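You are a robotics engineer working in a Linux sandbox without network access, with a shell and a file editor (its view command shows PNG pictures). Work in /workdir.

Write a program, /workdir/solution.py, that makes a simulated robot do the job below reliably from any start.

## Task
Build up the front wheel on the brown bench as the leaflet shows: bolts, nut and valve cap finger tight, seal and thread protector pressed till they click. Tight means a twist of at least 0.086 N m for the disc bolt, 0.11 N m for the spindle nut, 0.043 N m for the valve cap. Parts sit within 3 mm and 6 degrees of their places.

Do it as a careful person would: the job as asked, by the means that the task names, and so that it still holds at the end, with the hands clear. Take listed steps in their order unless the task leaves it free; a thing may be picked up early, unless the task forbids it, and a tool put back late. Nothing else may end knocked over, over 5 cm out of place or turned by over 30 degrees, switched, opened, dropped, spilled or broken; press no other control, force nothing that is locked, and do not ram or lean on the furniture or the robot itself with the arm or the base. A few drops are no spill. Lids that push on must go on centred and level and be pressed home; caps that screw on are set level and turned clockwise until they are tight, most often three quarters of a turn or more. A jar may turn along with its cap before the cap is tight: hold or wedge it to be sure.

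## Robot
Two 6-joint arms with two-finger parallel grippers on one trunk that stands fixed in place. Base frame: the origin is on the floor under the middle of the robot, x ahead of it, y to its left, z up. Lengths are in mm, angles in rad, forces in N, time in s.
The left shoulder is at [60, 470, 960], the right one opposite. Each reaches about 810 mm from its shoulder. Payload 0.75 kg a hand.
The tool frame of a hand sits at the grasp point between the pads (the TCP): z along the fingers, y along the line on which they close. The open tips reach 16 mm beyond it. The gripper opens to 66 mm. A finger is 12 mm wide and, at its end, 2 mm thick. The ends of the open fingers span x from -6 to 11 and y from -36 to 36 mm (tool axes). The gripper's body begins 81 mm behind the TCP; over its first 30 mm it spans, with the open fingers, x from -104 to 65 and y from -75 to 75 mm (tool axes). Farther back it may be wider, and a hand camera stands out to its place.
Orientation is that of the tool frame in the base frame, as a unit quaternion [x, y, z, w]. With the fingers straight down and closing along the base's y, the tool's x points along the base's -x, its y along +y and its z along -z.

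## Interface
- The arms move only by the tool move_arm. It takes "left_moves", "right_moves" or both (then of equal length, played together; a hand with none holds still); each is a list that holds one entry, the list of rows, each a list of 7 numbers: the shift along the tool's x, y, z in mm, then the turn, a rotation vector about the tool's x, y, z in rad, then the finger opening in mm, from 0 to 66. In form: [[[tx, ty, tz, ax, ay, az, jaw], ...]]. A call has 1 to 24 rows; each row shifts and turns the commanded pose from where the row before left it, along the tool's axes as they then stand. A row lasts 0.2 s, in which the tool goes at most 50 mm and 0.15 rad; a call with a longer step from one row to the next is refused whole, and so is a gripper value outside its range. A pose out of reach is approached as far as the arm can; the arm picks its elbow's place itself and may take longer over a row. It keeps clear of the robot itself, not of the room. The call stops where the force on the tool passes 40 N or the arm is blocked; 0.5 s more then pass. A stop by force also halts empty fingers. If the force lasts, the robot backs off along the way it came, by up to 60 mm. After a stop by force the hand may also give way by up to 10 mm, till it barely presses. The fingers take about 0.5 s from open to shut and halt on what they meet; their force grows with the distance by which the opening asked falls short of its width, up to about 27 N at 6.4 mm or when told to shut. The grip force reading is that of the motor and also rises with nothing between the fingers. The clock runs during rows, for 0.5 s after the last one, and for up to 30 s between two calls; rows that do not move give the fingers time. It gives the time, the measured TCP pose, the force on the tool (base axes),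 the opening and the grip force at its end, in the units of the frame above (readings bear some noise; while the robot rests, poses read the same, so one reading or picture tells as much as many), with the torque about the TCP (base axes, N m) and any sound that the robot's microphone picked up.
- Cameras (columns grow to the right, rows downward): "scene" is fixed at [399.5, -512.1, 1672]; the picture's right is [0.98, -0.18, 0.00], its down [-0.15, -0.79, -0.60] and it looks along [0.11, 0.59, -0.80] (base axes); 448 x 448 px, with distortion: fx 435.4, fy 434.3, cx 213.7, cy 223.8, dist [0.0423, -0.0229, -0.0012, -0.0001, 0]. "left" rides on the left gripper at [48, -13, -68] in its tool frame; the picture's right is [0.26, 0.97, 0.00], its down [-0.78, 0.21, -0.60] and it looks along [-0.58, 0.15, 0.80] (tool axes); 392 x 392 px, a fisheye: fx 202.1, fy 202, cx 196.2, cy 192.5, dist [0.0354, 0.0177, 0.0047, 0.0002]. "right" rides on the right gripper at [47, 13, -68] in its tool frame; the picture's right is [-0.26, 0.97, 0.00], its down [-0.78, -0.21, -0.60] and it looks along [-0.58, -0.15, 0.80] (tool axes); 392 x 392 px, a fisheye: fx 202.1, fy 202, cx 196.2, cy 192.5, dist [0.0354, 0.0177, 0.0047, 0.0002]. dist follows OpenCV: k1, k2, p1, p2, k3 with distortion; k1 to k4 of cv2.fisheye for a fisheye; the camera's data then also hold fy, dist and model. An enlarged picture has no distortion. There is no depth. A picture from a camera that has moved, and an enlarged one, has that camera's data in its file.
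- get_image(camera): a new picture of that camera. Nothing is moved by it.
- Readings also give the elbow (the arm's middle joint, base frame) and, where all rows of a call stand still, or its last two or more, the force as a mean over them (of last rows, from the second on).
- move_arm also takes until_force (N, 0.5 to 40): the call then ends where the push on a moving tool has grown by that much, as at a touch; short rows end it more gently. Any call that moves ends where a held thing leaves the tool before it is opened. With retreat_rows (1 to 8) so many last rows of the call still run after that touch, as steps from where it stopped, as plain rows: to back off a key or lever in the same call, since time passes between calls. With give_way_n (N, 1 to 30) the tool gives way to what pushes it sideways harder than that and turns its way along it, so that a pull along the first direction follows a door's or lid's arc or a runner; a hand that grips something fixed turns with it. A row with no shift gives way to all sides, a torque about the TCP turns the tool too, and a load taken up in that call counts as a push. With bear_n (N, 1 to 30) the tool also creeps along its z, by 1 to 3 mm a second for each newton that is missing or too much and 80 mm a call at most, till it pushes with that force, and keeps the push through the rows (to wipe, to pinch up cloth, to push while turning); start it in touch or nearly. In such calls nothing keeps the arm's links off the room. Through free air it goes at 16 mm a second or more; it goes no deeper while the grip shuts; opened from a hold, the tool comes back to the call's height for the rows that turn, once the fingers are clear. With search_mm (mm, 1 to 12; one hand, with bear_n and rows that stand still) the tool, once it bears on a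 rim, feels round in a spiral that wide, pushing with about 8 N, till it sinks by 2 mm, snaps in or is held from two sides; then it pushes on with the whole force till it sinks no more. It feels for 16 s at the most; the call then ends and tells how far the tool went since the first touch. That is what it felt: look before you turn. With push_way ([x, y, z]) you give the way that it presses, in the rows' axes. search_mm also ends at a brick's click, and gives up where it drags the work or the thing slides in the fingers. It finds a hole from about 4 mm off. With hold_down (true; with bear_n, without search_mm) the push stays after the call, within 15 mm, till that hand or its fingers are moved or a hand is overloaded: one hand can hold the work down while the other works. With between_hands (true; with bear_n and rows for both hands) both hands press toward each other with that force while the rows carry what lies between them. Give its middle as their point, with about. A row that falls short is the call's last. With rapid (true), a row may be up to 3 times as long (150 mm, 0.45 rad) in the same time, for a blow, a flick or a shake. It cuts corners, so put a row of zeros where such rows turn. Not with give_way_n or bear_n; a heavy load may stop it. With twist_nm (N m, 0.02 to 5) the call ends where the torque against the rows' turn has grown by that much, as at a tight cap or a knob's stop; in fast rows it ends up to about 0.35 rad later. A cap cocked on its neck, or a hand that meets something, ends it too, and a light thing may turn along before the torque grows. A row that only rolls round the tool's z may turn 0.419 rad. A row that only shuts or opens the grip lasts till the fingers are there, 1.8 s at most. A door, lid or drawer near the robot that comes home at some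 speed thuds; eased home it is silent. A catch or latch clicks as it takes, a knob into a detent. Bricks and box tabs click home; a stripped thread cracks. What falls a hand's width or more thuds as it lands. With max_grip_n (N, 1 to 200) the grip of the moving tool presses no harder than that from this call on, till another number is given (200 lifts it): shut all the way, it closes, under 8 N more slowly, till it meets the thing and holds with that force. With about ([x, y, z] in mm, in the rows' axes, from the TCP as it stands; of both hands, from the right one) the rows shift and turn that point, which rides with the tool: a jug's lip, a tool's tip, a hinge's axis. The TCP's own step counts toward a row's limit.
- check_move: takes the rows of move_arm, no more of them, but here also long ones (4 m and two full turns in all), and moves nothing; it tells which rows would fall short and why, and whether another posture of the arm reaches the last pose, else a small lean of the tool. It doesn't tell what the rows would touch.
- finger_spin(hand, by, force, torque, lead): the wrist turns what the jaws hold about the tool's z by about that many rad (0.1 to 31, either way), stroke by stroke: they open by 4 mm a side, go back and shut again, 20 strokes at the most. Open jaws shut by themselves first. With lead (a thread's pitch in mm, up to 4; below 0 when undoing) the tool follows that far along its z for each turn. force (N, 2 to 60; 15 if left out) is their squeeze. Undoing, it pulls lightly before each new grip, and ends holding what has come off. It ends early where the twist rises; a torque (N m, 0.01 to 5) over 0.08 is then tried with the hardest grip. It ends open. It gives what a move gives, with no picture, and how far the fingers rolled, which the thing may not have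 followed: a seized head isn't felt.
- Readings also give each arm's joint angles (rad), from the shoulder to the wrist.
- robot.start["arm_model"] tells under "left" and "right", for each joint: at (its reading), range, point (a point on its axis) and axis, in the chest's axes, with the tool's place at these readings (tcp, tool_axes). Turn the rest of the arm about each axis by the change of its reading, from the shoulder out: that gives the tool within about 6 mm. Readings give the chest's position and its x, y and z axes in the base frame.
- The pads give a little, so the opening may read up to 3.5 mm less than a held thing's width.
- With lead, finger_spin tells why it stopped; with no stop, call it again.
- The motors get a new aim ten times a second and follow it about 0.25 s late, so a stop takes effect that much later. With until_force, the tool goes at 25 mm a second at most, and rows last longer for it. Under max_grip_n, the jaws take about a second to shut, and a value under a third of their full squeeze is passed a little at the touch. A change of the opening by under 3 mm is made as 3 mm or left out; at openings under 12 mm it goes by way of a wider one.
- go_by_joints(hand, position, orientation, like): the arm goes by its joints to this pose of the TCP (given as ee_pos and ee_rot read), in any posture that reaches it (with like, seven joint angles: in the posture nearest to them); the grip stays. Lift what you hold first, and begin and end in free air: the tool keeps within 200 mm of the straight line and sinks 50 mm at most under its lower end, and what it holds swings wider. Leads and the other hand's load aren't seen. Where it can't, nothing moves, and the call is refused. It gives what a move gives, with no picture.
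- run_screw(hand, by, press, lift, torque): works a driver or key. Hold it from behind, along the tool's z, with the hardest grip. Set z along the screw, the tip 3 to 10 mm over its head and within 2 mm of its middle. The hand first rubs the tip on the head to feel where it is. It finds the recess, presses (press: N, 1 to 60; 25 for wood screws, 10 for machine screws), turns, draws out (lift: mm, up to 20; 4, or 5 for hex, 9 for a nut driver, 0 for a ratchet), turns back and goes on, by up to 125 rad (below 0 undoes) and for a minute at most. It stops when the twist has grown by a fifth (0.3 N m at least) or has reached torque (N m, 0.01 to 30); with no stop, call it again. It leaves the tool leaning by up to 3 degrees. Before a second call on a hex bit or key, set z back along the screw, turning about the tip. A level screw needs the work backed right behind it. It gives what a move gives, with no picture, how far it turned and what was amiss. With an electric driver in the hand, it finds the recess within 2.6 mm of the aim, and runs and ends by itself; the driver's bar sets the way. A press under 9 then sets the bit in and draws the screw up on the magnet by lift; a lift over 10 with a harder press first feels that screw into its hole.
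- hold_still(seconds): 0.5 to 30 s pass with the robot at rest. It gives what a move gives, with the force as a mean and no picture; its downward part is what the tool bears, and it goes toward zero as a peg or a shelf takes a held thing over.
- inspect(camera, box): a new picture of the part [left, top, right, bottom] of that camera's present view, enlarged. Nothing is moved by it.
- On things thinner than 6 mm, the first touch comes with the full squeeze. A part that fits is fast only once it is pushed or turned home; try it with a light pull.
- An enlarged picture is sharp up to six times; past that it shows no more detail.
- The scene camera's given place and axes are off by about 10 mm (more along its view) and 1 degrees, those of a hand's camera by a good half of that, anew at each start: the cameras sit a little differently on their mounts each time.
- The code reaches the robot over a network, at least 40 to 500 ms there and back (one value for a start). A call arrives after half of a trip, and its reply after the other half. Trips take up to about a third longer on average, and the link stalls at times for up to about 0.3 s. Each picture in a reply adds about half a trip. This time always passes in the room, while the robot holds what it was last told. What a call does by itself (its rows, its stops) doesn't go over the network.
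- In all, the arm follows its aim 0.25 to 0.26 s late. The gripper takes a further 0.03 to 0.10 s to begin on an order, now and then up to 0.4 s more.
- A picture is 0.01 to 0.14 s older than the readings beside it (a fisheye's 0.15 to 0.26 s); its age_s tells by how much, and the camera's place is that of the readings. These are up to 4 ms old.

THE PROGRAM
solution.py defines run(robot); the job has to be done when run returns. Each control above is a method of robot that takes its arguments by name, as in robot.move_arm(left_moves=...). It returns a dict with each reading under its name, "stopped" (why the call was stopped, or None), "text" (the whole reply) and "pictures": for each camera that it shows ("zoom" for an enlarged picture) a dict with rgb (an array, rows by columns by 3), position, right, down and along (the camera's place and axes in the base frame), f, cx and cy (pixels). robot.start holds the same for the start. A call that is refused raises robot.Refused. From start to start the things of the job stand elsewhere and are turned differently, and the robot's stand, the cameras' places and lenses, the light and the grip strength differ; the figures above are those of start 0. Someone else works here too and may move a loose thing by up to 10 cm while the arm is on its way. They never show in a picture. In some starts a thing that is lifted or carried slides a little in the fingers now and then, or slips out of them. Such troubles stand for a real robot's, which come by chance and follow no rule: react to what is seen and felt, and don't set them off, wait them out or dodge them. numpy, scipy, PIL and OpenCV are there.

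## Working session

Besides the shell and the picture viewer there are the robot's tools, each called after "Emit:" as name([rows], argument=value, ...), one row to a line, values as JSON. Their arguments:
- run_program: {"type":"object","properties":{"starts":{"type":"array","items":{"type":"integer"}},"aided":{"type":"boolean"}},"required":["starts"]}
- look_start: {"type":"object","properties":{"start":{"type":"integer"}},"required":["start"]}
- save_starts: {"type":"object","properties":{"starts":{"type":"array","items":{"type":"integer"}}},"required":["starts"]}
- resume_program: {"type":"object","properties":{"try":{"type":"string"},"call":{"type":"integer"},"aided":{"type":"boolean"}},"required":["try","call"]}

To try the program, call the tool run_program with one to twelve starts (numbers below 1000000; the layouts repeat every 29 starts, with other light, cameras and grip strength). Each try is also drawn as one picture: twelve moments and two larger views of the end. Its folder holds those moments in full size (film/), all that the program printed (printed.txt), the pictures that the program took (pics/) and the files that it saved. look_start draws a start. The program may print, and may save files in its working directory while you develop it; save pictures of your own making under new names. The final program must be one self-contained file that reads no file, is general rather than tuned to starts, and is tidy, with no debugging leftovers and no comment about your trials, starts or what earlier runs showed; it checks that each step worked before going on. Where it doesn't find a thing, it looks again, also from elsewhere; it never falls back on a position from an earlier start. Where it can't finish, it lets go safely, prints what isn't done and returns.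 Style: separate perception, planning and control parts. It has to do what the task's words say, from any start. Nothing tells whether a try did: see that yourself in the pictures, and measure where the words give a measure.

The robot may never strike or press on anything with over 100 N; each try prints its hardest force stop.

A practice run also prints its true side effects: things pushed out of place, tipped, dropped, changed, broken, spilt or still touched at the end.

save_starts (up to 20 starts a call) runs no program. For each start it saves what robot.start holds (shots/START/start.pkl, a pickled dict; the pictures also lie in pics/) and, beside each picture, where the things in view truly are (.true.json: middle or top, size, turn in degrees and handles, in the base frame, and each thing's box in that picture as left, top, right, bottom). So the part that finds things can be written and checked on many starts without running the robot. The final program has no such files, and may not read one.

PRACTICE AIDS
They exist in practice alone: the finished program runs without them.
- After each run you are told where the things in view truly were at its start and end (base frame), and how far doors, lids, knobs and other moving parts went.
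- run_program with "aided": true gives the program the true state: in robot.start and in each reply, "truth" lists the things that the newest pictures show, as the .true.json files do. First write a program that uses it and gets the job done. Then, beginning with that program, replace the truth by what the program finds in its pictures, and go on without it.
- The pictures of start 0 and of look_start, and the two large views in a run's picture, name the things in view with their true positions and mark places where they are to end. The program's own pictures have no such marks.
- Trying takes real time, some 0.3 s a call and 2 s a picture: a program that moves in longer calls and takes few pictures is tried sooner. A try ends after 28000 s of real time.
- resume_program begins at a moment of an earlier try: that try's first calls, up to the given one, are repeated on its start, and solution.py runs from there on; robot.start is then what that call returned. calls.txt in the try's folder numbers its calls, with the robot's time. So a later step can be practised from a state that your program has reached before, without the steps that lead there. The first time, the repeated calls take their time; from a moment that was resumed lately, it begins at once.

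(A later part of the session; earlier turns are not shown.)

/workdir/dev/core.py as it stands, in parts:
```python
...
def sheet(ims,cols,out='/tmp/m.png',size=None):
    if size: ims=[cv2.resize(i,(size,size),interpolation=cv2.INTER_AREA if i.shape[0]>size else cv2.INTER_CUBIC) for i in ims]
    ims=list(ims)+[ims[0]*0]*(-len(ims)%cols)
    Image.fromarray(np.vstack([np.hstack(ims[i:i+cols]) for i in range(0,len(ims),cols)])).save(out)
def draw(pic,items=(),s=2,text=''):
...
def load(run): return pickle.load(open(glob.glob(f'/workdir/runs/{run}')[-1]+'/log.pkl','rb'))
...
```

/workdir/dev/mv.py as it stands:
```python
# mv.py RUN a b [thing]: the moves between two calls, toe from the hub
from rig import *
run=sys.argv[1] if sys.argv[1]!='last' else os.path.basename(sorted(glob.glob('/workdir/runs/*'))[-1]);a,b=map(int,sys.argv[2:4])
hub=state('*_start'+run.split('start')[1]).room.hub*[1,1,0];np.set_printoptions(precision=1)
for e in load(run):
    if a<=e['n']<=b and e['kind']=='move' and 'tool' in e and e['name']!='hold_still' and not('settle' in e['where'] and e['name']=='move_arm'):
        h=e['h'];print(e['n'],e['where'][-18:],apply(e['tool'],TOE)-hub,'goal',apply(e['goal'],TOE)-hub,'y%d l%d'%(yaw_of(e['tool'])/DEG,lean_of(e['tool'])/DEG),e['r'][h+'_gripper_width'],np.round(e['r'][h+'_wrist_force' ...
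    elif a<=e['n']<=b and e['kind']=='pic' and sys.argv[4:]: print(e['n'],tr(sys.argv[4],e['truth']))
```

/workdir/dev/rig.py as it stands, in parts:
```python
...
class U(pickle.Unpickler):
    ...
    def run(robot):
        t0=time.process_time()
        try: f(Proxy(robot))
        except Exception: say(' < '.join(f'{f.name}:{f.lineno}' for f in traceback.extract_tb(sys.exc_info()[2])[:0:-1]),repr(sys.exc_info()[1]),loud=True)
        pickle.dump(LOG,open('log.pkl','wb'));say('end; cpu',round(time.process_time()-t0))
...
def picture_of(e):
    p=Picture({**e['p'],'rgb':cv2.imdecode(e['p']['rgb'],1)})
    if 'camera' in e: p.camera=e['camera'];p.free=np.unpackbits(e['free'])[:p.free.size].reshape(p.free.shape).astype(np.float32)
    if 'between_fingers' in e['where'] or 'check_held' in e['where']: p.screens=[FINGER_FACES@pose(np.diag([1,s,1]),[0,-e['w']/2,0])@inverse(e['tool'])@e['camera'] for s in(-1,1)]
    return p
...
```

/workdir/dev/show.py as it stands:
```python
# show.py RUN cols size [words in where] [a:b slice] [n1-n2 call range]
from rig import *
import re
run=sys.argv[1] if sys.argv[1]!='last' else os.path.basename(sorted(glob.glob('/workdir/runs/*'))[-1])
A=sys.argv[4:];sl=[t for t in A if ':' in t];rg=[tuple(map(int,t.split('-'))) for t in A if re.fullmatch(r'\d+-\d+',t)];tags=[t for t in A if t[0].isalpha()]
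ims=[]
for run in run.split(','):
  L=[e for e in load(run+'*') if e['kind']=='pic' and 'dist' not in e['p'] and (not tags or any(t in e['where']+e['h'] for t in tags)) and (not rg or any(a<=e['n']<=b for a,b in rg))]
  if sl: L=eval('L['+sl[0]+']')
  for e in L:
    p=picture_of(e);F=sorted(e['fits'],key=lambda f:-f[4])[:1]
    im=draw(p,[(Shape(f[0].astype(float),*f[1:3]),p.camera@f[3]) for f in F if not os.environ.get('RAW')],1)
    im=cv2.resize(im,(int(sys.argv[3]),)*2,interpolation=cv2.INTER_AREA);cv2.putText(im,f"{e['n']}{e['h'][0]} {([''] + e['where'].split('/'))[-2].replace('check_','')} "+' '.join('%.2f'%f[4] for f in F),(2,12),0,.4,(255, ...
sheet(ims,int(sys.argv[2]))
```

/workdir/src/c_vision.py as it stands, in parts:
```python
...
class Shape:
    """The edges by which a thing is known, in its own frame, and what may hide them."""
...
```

```bash
cd /workdir/dev; S=../runs/056_start6/said.txt; sed -n '/cp brought/,/cp bolt0/p' $S | grep -v "grip \|  end" | cut -c1-110; sed -n '/cp bolt2/,/cp bolt3/p' $S | cut -c1-100 | tail -22;  sed -n '/cp bolt3/,$p' $S | cut -c1-110; grep stroke $S; python3 show.py 056_start6 6 200 1740-2005 height held
```

```text
[664 963s] cp brought
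[667 967s] disc [ 0.47  5.14  4.3  -4.66  0.14  2.71]
[694 996s] disc [ 0.52 -1.26  0.23  0.05 -0.03 -0.04]
[719 1023s] disc [ 0.84 -1.19  0.49  0.07 -0.02 -0.49]
[744 1048s] disc [ 0.8  -1.19  0.56  0.06 -0.03 -0.59]
[771 1077s] disc [ 0.24 -0.91  0.35 -0.    0.04 -0.39]
[796 1103s] disc [-0.07 -0.66  0.58  0.02  0.06 -0.23]
[797 1106s] cp disc
[800 1108s] wheel [-0.1  -0.76  0.  ] -0.25 0.71
[830 1168s] hold short collar 19.40 [ 0.49 -0.92 -0.29 -0.8  -2.79 -0.01]
[840 1179s] put short collar [1.41 0.52 0.1 ]
[863 1212s] hold disc bolt 10.80 [ 2.04 -0.67 -1.85 -0.19  0.71  0.51]
[867 1218s] put disc bolt [ 0.69  1.56 -0.95]
[898 1257s] fetched disc bolt 10.25
[901 1264s] hold disc bolt 10.80 [-1.19  0.16 -1.63 -0.36  3.8  -0.09]
[916 1279s] try [0. 0. 0.] [-0.5   0.67 -1.66]
[919 1282s] hold disc bolt 10.80 [ 1.76  0.23  1.65  0.01  0.52 -1.97]
[919 1282s] in [ 0.95  0.43 -7.17]
[920 1286s] started [ 1.53 -1.36 -8.39] 10.80
[924 1292s] cp set0
[924 1292s] stroke 10.00 -12.79 -78.79
[925 1292s] height disc bolt [  1.38  -0.05 860.24] -19.58 0.94 1.00
[1006 1405s] height disc bolt [  1.36   0.06 857.49] -20.14 0.92 1.00
[1007 1405s] height disc bolt [  1.37   0.13 857.53] -18.70 0.94 1.00
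[1077 1508s] height disc bolt [  1.19  -0.01 855.32] -20.04 0.96 1.00
[1078 1508s] height disc bolt [  1.07   0.   855.43] -20.17 0.96 1.00
[1152 1615s] height disc bolt [  1.36   0.06 852.94] -19.66 0.94 1.00
[1153 1615s] height disc bolt [  1.2    0.06 853.09] -20.32 0.98 1.00
[1195 1674s] height disc bolt [  1.38  -0.07 852.37] -20.98 0.96 1.00
[1196 1676s] cp bolt0
[1813 2756s] grip 10.80 [ 0.22 -0.45 24.39]
[1814 2760s]   end 10.80 [ 0.94 -1.09 23.99] -85.18 [ 0.11 -0.29 -0.02]
[1818 2766s] height disc bolt [  0.36   0.26 855.28] -26.40 1.00 1.00
[1819 2766s] height disc bolt [  0.88   0.75 854.41] -24.88 1.00 1.00
[1822 2770s] grip 10.80 [ 0.54 -0.01 24.7 ]
[1823 2774s]   end 10.80 [ 0.95 -1.37 24.61] -85.07 [-0.05 -0.42  0.02]
[1828 2782s] grip 10.80 [ 0.78 -0.11 24.42]
[1829 2786s]   end 10.80 [ 1.04 -1.67 24.33] -85.33 [-0.05 -0.44  0.01]
[1834 2793s] grip 10.80 [ 0.44 -0.48 24.52]
[1835 2797s]   end 10.80 [ 0.9  -1.26 24.36] -85.20 [ 0.   -0.41 -0.01]
[1840 2805s] grip 10.80 [ 0.5  -0.31 24.56]
[1841 2809s]   end 10.80 [ 0.81 -1.12 24.3 ] -84.95 [ 0.05 -0.41 -0.01]
[1845 2815s] height disc bolt [  0.85   0.69 852.89] -24.74 0.98 1.00
[1846 2815s] height disc bolt [  0.59   0.45 853.37] -26.72 0.98 1.00
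[1849 2819s] grip 10.80 [ 0.51 -0.32 24.87]
[1850 2823s]   end 10.80 [ 0.99 -1.19 24.91] -84.11 [-0.01 -0.38  0.15]
[1855 2830s] grip 10.80 [ 0.63 -0.24 24.68]
[1856 2834s]   end 11.10 [ 0.81 -0.19 25.08] -85.38 [ 0.04 -0.39 -0.03]
[1861 2842s] grip 11.10 [ 0.25 -0.28 24.34]
[1862 2846s]   end 11.10 [ 0.82 -0.19 24.88] -85.54 [-0.05 -0.36 -0.06]
[1866 2852s] height disc bolt [  0.74   0.67 852.63] 26.11 1.00 1.00
[1867 2854s] cp bolt3
[1867 2854s] cp bolt3
[1873 2862s] wheel [ 0.28 -0.65  0.  ] -0.09 0.73
[1888 2885s] fetched short collar 14.91
[1891 2891s] hold short collar 19.70 [ 0.7   0.36 -0.41  1.18 -2.84  0.05]
[1896 2897s] try [0. 0. 0.] [ 1.21  1.21 -2.34]
[1899 2900s] hold short collar 19.70 [ 0.09 -0.16 -0.13  0.08 -0.34 -0.  ]
[1899 2900s] in [ 0.85 -0.07 -8.4 ]
[1904 2908s] height short collar [ -0.22   0.03 860.47] 0.00 0.61 1.00
[1905 2909s] cp collar
[1911 2915s] wheel [ 0.49 -0.63  0.  ] -0.07 0.73
[1926 2937s] fetched washer 5.08
[1929 2944s] hold washer 24.60 [-1.16 -0.06 -0.48 -0.1  -0.47 -0.  ]
[1934 2949s] try [0. 0. 0.] [ 0.14 -0.43 -1.97]
[1937 2952s] hold washer 24.60 [-0.23  0.2   1.84 -0.26  3.19  0.02]
[1937 2952s] in [ 0.43 -0.49 -6.98]
[1942 2958s] height washer [  0.5    0.15 883.93] 0.00 0.73 1.00
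[1943 2959s] cp washer
[1949 2965s] wheel [ 0.61 -0.99  0.  ] -0.08 0.72
[1986 3037s] fetched spindle nut 14.87
[1989 3042s] hold spindle nut 18.10 [-0.25 -0.1  -0.38  0.02 -0.09 -0.18]
[1994 3048s] try [0. 0. 0.] [ 1.07  1.51 -0.77]
[1996 3050s] try [-0.58 -0.38 -0.  ] [-0.2  -0.09 -2.65]
[1999 3052s] hold spindle nut 18.10 [ 0.11  0.15 -0.1  -0.1   0.46 -0.15]
[1999 3052s] in [-0.16 -0.19 -5.65]
[2000 3057s] started [ 0.81  1.19 -7.54] 18.10
[2004 3065s] cp setnut
[2004 3065s] stroke 15.00 33.37 -86.63
[2005 3065s] height spindle nut [ -0.25  -0.14 901.68] -22.12 0.35 1.00
[2005 3065s] see_height:128 < screw:158 < <lambda>:8 < stages:101 < run:10 Trouble("the spindle nut isn't to b
[2005 3065s] end; cpu 224
[924 1292s] stroke 10.00 -12.79 -78.79
[1299 1859s] stroke 5.00 -13.74 -133.74
[1528 2257s] stroke 10.00 44.44 -75.56
[1739 2620s] stroke 10.00 34.86 -85.14
[2004 3065s] stroke 15.00 33.37 -86.63
```

View /tmp/m.png

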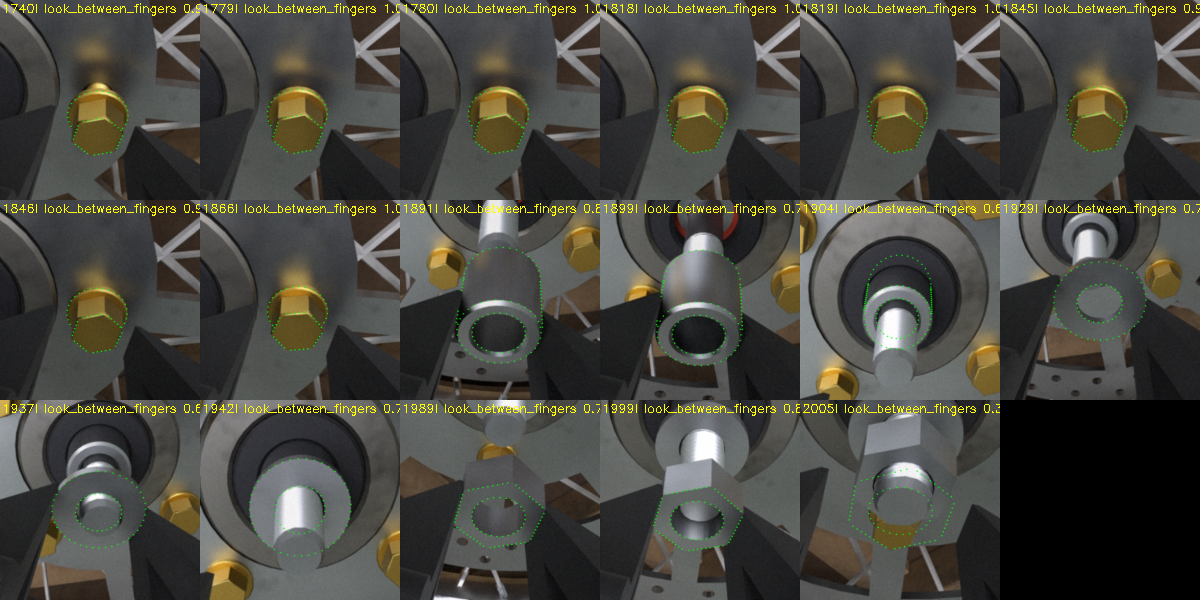

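```bash
cd /workdir/dev && for s in 0 6 11 15; do echo == $s; grep ">>\|TROUBLE\|found\|seal\|plan\|lifted\|over\|glance" ../runs/056_start$s/said.txt | cut -c1-150; done; tail -5 ../runs/056_start15/said.txt | cut -c1-100; python3 mv.py 056_start11 575 588; python3 - <<'EOF'
from rig import *
e=[e for e in load('056_start6') if e['n']==1866][0];print([t for t in e['truth'] if 'bolt' in t['name']][:1])
ims=[]
for run,a,b,w in(('056_start0',445,575,'held'),('056_start6',470,600,'held'),('056_start15',366,398,'see'),('056_start11',588,590,'disc')):
    for e in load(run):
        if e['kind']=='pic' and a<=e['n']<=b and w in e['where'] and 'see_hold/check_grip' not in e['where']:
            f=max(e['fits'],key=lambda f:f[4]);p=picture_of(e);ims.append(draw(p,[(Shape(f[0].astype(float),*f[1:3]),p.camera@f[3])],2,'%s %d %.2f w%.1f'%(run[9:],e['n'],f[4],e['w'])))
sheet(ims,5,size=260)
EOF
```

```text
== 0
[476 668s] hold dust seal 30.70 [ 0.09 -0.13  0.02  0.12  0.16  0.27]
[482 676s] put dust seal [ 0.32 -0.8  -0.13]
[506 715s] TROUBLE seal the dust seal isn't in the fingers
[550 776s] found again dust seal [403.74  89.68 740.  ]
[572 812s] TROUBLE seal the dust seal isn't in the fingers
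[575 819s] follow:115 < travel:140 < glance_ahead:74 < set_down:179 < recover:142 < stages:105 < run:10 Trouble("the left arm can't take a pose that t
== 6
[260 354s] glance washer [ 482.03 -223.38  754.  ] 1.29
[292 397s] glance short collar [267.12 -17.5  740.  ] 1.43
[486 709s] >> t_seal/bring/fetch/fetch/ferry/take/grip stopped in row 1 (right hand): the held thing left the tool; the commanded pose  
[487 710s] >> l/bring/fetch/fetch/ferry/take/grip/rest stopped (right hand): the held thing left the tool; the commanded pose is now th 
[488 712s] >> es/fit_seal/bring/fetch/fetch/ferry/take stopped in row 5 (right hand): the held thing left the tool; the commanded pose  
[491 715s] TROUBLE seal the dust seal isn't in the fingers
[536 777s] found again dust seal [398.08 -94.69 740.  ]
[556 814s] >> t_seal/bring/fetch/fetch/ferry/take/grip stopped in row 1 (right hand): the held thing left the tool; the commanded pose  
[568 830s] hold dust seal 30.20 [ 0.04  0.06 -0.25  0.   -0.67 -0.1 ]
[572 835s] put dust seal [ 0.46 -0.15 -0.16]
[594 866s] >> ges/fit_seal/bring/fetch/fetch/take/grip stopped in row 1 (left hand): the held thing left the tool; the commanded pose i 
[595 868s] >> it_seal/bring/fetch/fetch/take/grip/rest stopped (left hand): the held thing left the tool; the commanded pose is now the 
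[598 872s] fetched dust seal 20.03
[602 879s] hold dust seal 30.20 [ 0.09  0.24 -0.1  -0.1   0.95 -0.24]
[613 890s] hold dust seal 34.80 [-0.21 -0.06 -0.19  0.01 -0.14  0.01]
[627 910s] >> stages/fit_seal/tamp/twist None snap
[630 914s] cp seal
[633 917s] plan 157.50 -1 10.00 (np.float64(10.0), array([1.53, 3.7 , 0.  ]), np.float64(0.8243508112776599))
[648 938s] lifted [ 0.02  0.11  0.23  1.43 -0.62  0.52] 24.00
[652 949s] over [-0.56  0.4  -0.14  1.25 -0.64  0.58] 24.00
[1204 1698s] glance distance tube [251.17 -55.42 740.  ] 1.22
== 11
[282 316s] glance washer [ 658.01 -199.47  754.  ] 1.27
[325 365s] glance washer [384.66 -91.75 754.  ] 1.40
[325 365s] glance spindle nut [384.06 -93.55 740.  ] 1.32
[484 585s] >> ges/fit_seal/bring/fetch/fetch/take/grip stopped in row 1 (left hand): the held thing left the tool; the commanded pose i 
[488 590s] fetched dust seal 29.95
[492 596s] hold dust seal 28.20 [ 1.67  0.16 -1.29 -0.9   0.35  1.17]
[501 605s] hold dust seal 35.40 [-1.79 -0.22  0.76  0.69 -6.16 -0.04]
[550 669s] >> stages/fit_seal/tamp/twist None snap
[553 674s] cp seal
[556 676s] plan -157.50 1 10.00 (np.float64(22.0), array([  5.36, -12.93,   0.  ]), np.float64(-0.06742211871068693))
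[570 698s] lifted [ 0.06 -0.66 -0.12 -0.44 -0.58 -0.51] 24.00
[575 715s] over [-1.19 -0.67  1.09 -0.78 -4.39  1.35] 23.40
[576 716s] >> stages/bring/settle/move stopped in row 1 (left hand): the force on the tool passed its limit at 40 N (th 
[578 718s] >> stages/bring/settle/move stopped in row 3 (left hand): the force on the tool passed its limit at 40 N (th 
[580 720s] >> stages/bring/move stopped in row 3 (left hand): the force on the tool passed its limit at 40 N (th 
== 15
[271 288s] glance washer [ 403.7  -240.19  754.  ] 1.42
[306 329s] glance washer [ 372.91 -142.59  754.  ] 1.55
[368 399s] wheel [0.11 0.41 0.  ] 0.06 0.93
[394 447s] hold ball bearing 35.30 [-0.38 -0.04 -4.89 -0.66 17.52  0.12]
[398 452s] put ball bearing [2.24 0.58 9.01]
[398 452s] put:135 < set_down:181 < ferry:170 < fetch:157 < fetch:22 < bring:18 < fit_bearing:97 < s
[398 452s] end; cpu 49
577 g/settle/move/rest [ 17.5 -56.6 919.3] goal [ 17.4 -56.6 909. ] y22 l9 23.4 [-22.  13. -10.]  
579 g/settle/move/rest [ 12.7 -53.9 879.2] goal [ 13.4 -54.4 878.7] y23 l7 23.4 [-12.   7. -11.]  
580 stages/bring/move [ 11.9 -53.8 867.2] goal [ 18.1 -57.3 875.1] y23 l7 23.4 [-24.  14.  -4.] stopped in row 3 (left hand): the force on the too 
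581 es/bring/move/rest [ 11.5 -53.6 867.5] goal [ 11.9 -53.8 867.2] y23 l7 23.4 [-11.   6.  -9.]  
582 stages/bring/move [ 16.2 -56.3 868. ] goal [ 18.1 -57.3 875.1] y22 l9 23.4 [ 33. -20.  -6.]  
583 stages/bring/grip [ 18.4 -57.6 882.4] goal [ 18.1 -57.3 875.1] y22 l10 31.5 [15. -9. -2.]  
584 stages/bring/move [  8.8 -51.1 897.5] goal [ 10.5 -50.4 897.9] y22 l9 31.5 [ 24. -15.  -1.]  
585 es/bring/rise/move [  9.8 -50.  925.8] goal [ 10.5 -50.4 924.4] y22 l10 31.5 [-4.  2. -7.]  
587 stages/seat/travel [-50.   46.8 926.7] goal [-49.2  47.8 927.5] y-44 l19 50.4 [ 1. -1.  5.]  
[{'name': 'disc bolt', 'centre': [583.0, 258.0, 866.0], 'size': [16.0, 16.0, 24.0], 'yaw': 98.0, 'tilt': 0, 'foot_top_z': [854.0, 878.0]}]
```

View /tmp/m.png

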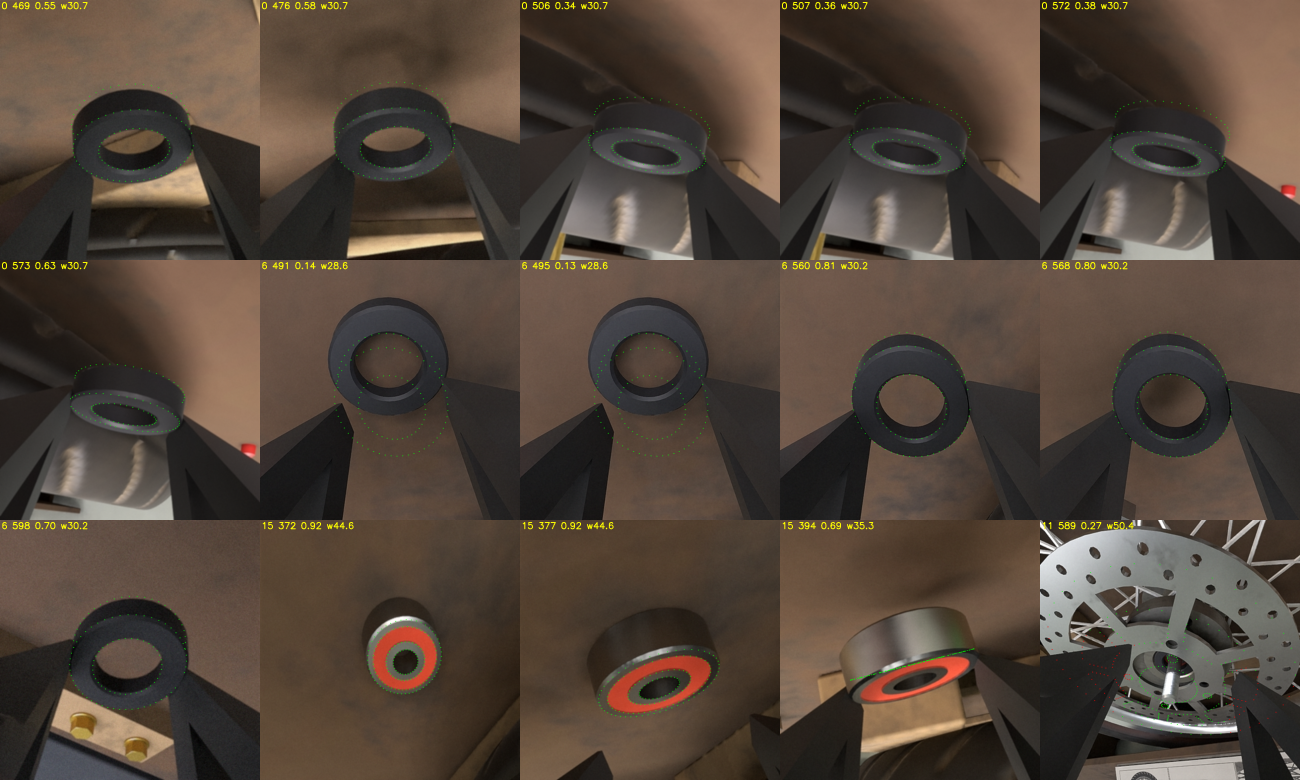

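```bash
cd /workdir && wc -l src/*.py dev/*.py && ls runs | tail -20
```

```text
   157 src/a_geometry.py
    20 src/b_parts.py
   282 src/c_vision.py
    97 src/c_wshapes.py
   123 src/d_calib.py
   210 src/e_sight.py
   422 src/f_plan.py
   202 src/g_arm.py
   158 src/h_handling.py
   204 src/i_shop.py
   294 src/j_steps.py
    30 dev/cal1.py
    41 dev/cal2.py
    33 dev/cal3.py
    36 dev/cal4.py
    11 dev/cal5.py
    31 dev/core.py
    19 dev/det1.py
     8 dev/det2.py
    13 dev/det3.py
    26 dev/disc1.py
    25 dev/dry.py
    18 dev/ed.py
    24 dev/exp008.py
    24 dev/exp027.py
    12 dev/exp028.py
    18 dev/exp030.py
    36 dev/fing1.py
    38 dev/fing2.py
    12 dev/fing3.py
    53 dev/fit0.py
    20 dev/geo0.py
    22 dev/geo1.py
    14 dev/geo2.py
    15 dev/geo3.py
    73 dev/hand1.py
    43 dev/hand2.py
    27 dev/hand3.py
     6 dev/held1.py
     9 dev/held2.py
    27 dev/hub1.py
    18 dev/hub2.py
    24 dev/kin1.py
    10 dev/lag1.py
    11 dev/lag2.py
    13 dev/lag3.py
     8 dev/lag4.py
    10 dev/lag5.py
    11 dev/lag6.py
    98 dev/lib0.py
    10 dev/main.py
    41 dev/meas1.py
     8 dev/mv.py
    76 dev/plan1.py
    18 dev/plan2.py
     7 dev/plan3.py
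     9 dev/plan4.py
   106 dev/rig.py
    14 dev/show.py
     9 dev/st1.py
    16 dev/st2.py
    13 dev/sup1.py
    16 dev/tint1.py
  3479 total
046_start0
047_start0
048_start0
049_start6
050_start0
050_start11
050_start15
050_start6
051_start6
052_start6
053_start0
053_start11
053_start15
053_start6
054_start0
055_start6
056_start0
056_start11
056_start15
056_start6
```

```bash
cd /workdir && cat src/a_geometry.py src/b_parts.py src/c_wshapes.py
```

```text
"""Builds up the front wheel on the bench as its leaflet shows."""
from dataclasses import dataclass, field
from functools import lru_cache
from itertools import product, takewhile

import cv2
import numpy as np
from scipy.spatial.transform import Rotation

# =====================================================================================
# Geometry (mm, rad; poses are 4 x 4 matrices)
# =====================================================================================

DEG = np.pi / 180
UP = np.array([0.0, 0.0, 1.0])


def rot_x(a):
    c, s = np.cos(a), np.sin(a)
    return np.array([[1, 0, 0], [0, c, -s], [0, s, c]])


def rot_y(a):
    c, s = np.cos(a), np.sin(a)
    return np.array([[c, 0, s], [0, 1, 0], [-s, 0, c]])


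def rot_z(a):
    c, s = np.cos(a), np.sin(a)
    return np.array([[c, -s, 0], [s, c, 0], [0, 0, 1]])


def from_rotvec(v):
    return cv2.Rodrigues(np.array(v, float))[0]


def to_rotvec(rot):
    return Rotation.from_matrix(rot).as_rotvec()


def pose(rot=np.eye(3), at=(0, 0, 0)):
    out = np.eye(4)
    out[:3, :3], out[:3, 3] = rot, at
    return out


def inverse(frame):
    return pose(frame[:3, :3].T, -frame[:3, :3].T @ frame[:3, 3])


def apply(frame, points):
    return np.asarray(points, float) @ frame[:3, :3].T + frame[:3, 3]


def shifted(frame, by):
    return pose(frame[:3, :3], frame[:3, 3] + by)


def turned(frame, rot, about):
    return pose(rot @ frame[:3, :3], about + rot @ (frame[:3, 3] - about))


def nudged(frame, twist):
    """The frame after a small shift and turn along its own axes."""
    return frame @ pose(from_rotvec(twist[3:]), twist[:3])


def twist_between(a, b):
    step = inverse(a) @ b
    return np.r_[step[:3, 3], to_rotvec(step[:3, :3])]


def adjoint(frame):
    """Carries a twist from the frame's own axes into those of its parent."""
    rot, out = frame[:3, :3], np.zeros((6, 6))
    out[:3, :3] = out[3:, 3:] = rot
    out[:3, 3:] = np.cross(frame[:3, 3], rot.T).T
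    return out


def length(v):
    return np.linalg.norm(v, axis=-1)


def unit(v):
    return v / (length(v)[..., None] + 1e-12)


def heading(v):
    return np.arctan2(v[1], v[0])


def level(angle):
    """Level unit vectors with these headings."""
    return np.stack([np.cos(angle), np.sin(angle), np.zeros_like(angle, float)], -1)


def wrap(angle, period=2 * np.pi):
    return (angle + period / 2) % period - period / 2


def tilt_of(frame):
    return np.arccos(np.clip(frame[2, 2], -1, 1))


def tool_axes(yaw, lean=0.0):
    """Fingers down, closing level, their tips leaning toward the heading yaw."""
    return rot_z(yaw) @ rot_y(np.pi - lean)


class Linkage:
    """Kinematics of one arm: waist, shoulder, elbow and a ball wrist."""
    UPPER = np.array([59.55, 0.0, 300.0])
    FOREARM = 300.0
    HAND = 199.8
    CRANK = np.arctan2(UPPER[0], UPPER[2])

    def __init__(self, shoulder):
        self.shoulder = np.array(shoulder, float)

    def frames(self, q):
        """The tool's pose, and a point on each joint's axis with that axis."""
        waist = rot_z(q[0])
        upper = waist @ rot_y(q[1])
        fore = upper @ rot_y(q[2] - np.pi / 2)
        rolled = fore @ rot_x(q[3])
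        bent = rolled @ rot_y(q[4])
        elbow = self.shoulder + upper @ self.UPPER
        wrist = elbow + fore[:, 0] * self.FOREARM
        tool = pose(bent @ rot_x(q[5]) @ rot_y(np.pi / 2), wrist + bent[:, 0] * self.HAND)
        points = np.array([self.shoulder, self.shoulder, elbow, wrist, wrist, wrist])
        axes = np.array([UP, upper[:, 1], fore[:, 1], fore[:, 0], rolled[:, 1], bent[:, 0]])
        return tool, points, axes

    def tool(self, q):
        return self.frames(q)[0]

    def jacobian(self, q, at):
        _, points, axes = self.frames(q)
        return np.vstack([np.cross(axes, at - points).T, axes.T])

    def wrist(self, tool):
        """The wrist's place as seen from the shoulder."""
        return tool[:3, 3] - tool[:3, 2] * self.HAND - self.shoulder

    def joints(self, tool):
        a, b, w = length(self.UPPER), self.FOREARM, self.wrist(tool)
        bend = np.arccos(np.clip((w @ w - a * a - b * b) / (2 * a * b), -1, 1))
        waist = heading(w)
        lift = (np.arctan2(length(w[:2]), w[2]) - self.CRANK
                - np.arctan2(b * np.sin(bend), a + b * np.cos(bend)))
        fore = rot_z(waist) @ rot_y(lift + bend + self.CRANK - np.pi / 2)
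        m = fore.T @ tool[:3, :3] @ rot_y(-np.pi / 2)
        return np.array([waist, lift, bend + self.CRANK, np.arctan2(m[1, 0], -m[2, 0]),
                         np.arccos(np.clip(m[0, 0], -1, 1)), np.arctan2(m[0, 1], m[0, 2])])


# =====================================================================================
# The workplace and the kit (heights over the floor; all else is measured from the spindle)
# =====================================================================================

BENCH, BEARING_TOP, FLANGE, SPIGOT, SPINDLE_TOP = 740.0, 862.0, 865.0, 869.0, 910.0
BOLT_HOLES = np.array([(28, -28, 0), (28, 28, 0), (-28, -28, 0), (-28, 28, 0)], float)
VALVE = np.array([-171.4, -15.0, 877.2 - FLANGE])
DISC_THICKNESS = 3.5
DISC_TOP = FLANGE + DISC_THICKNESS

# Points of the hand, in the tool's frame.
TIP = np.array([3.0, 0.0, 16.2])      # between the middles of the fingertips
TOE = np.array([10.7, 0.0, 17.3])     # between those of their corners that a lean brings lowest
PAD = np.array([4.4, 0.0, 11.0])      # where the axis of a held part passes
LENS = np.array([48.0, 0.0, -70.0])   # about where the camera is
SHOULDERS = {"left": (60, 470, 960), "right": (60, -470, 960)}
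CAMERA_MOUNTS = {"left": pose(from_rotvec([-0.5434, -0.4183, 1.2642]), [48.3, -12.4, -70.2]),
                 "right": pose(from_rotvec([-0.4478, -0.5824, 1.7592]), [48.0, 12.6, -67.5])}


def disc_shape(z=0.0):
    """The disc's upper face."""
    shape = ring(28.65, 0, count=48) + ring(109.85, 0, count=48)
    for hole in BOLT_HOLES:
        shape += ring(4.2, 0, hole, 12)
    for spoke in np.arange(8) * 45 * DEG:
        shape += arc(54.9, spoke + 10 * DEG, spoke + 35 * DEG)
        shape += arc(82.5, spoke + 8 * DEG, spoke + 37 * DEG)
        for side in (-5.95, 5.95):
            shape += line(rot_z(spoke) @ [57, side, 0], rot_z(spoke) @ [80, side, 0], 4)
    return Shape(shape.edges + [0, 0, z, 0, 0, 0])


def fingers_shape(opening):
    """The outline of the fingertips as the camera sees it, in the tool's frame."""
    corners = np.array([[7.83, 0.22, 16.47], [-1.89, 0.02, 16.1], [7.9, 1.75, 16.45],
                        [-12.41, 2.87, -13.8], [13.08, 12.26, -8.8]]) + [0, opening / 2, 0]
    return sum((line(*corners[ends] * [1, side, 1]) for side in (-1, 1)
                for ends in ([0, 1], [2, 4], [1, 3])), Shape())


DISC_SHAPE = disc_shape()
HUB_SHAPE = sum((ring(3.55, 0, hole, 14) for hole in BOLT_HOLES),
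                ring(50, 0, count=80) + ring(5, 45, count=24) + wall(6, 8, 44) + solid(6, -20, 8)
                + solid(28.5, 0, 4))
HUB_WITH_DISC = disc_shape(DISC_THICKNESS) + ring(5, 45, count=24) + wall(6, 32, 44) + solid(6, 0, 32)


@dataclass(frozen=True, eq=False)
class Kind:
    """A small part. Its frame is in the middle of its underside, with any flats facing along y."""
    name: str
    shape: Shape
    width: float
    height: float
    toe: float              # height at which the fingers end when they hold it
    flats: bool = False
    squeeze: float = 0.0    # the opening that is asked for to hold it
    underside: Shape = field(default_factory=Shape)     # what shows only once it is lifted


TUBE = Kind("distance tube", ring(9.5, 60) + ring(6.8, 60) + wall(9.35, 0, 60) + ring(9.4, 0),
            19, 60, 46)
BEARING = Kind("ball bearing", ring(6.1, 12) + ring(9.5, 12) + ring(15.5, 12) + ring(18, 12),
               37, 12, 4)
SEAL = Kind("dust seal", ring(18.3, 7.5) + ring(10.9, 7.5) + ring(18.3, 0) + solid(18.3, 0, 7.5),
            36.6, 7.5, 1.3, squeeze=29)
BOLT = Kind("disc bolt", hexagon(12, 24) + ring(8.3, 15.3) + solid(6.5, 15.3, 24),
            12, 24, 16.5, flats=True,
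            underside=wall(4, 1, 14) + ring(8.3, 14) + solid(8.3, 14, 15.3))
COLLAR = Kind("short collar", ring(10.1, 21.5) + ring(6.4, 21.5) + wall(10.5, 0, 21.5)
              + ring(10.5, 0), 21, 21.5, 10)
WASHER = Kind("washer", ring(13, 2.5) + ring(6.4, 2.5), 26, 2.5, -4)
NUT = Kind("spindle nut", hexagon(19, 10) + ring(6.2, 10), 19, 10, 1.8, flats=True)
CAP = Kind("valve cap", ring(4, 15.2) + wall(6, 0, 13.2) + ring(6, 0), 12, 15.2, 4)
PROTECTOR = Kind("thread protector", ring(6, 16) + wall(9.6, 0, 12.9) + ring(9.6, 0), 19.2, 16, 4)


@dataclass(frozen=True)
class Signs:
    """What gives a kind of part away on the bench."""
    rings: tuple            # radii of the edges round its top
    patch: float            # radius at which its top has the tint
    hue: float = None       # from 0 for red through yellow to green; None for grey
    count: int = 1
    rest: float = 0.0       # how high over the bench its holder keeps it


KIT = {TUBE: Signs((6.8, 9.3), 8), BEARING: Signs((9.5, 15.5, 18), 12.5, 16 * DEG),
       SEAL: Signs((10.9, 18.3), 16), BOLT: Signs((6.3,), 3, 75 * DEG, count=4, rest=6),
       COLLAR: Signs((6.4, 10.1), 8.2), WASHER: Signs((6.4, 13), 10, rest=14),
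       NUT: Signs((6.2, 10), 7.8), CAP: Signs((6,), 2, 150 * DEG),
       PROTECTOR: Signs((9.6,), 4, 3 * DEG)}
DISC_REST = BENCH + 19.75       # the disc's upper face as it lies on its rest


@dataclass(eq=False)
class Part:
    """One of the things of a kind, with its pose as last seen."""
    kind: Kind
    pose: np.ndarray
    landmark: object = None
    stand: object = None    # what it is set in or on, if not the bench

    @property
    def place(self):
        return self.pose[:3, 3]

    @property
    def middle(self):
        return apply(self.pose, self.kind.height / 2 * UP)

    @property
    def top(self):
        return apply(self.pose, self.kind.height * UP)
```

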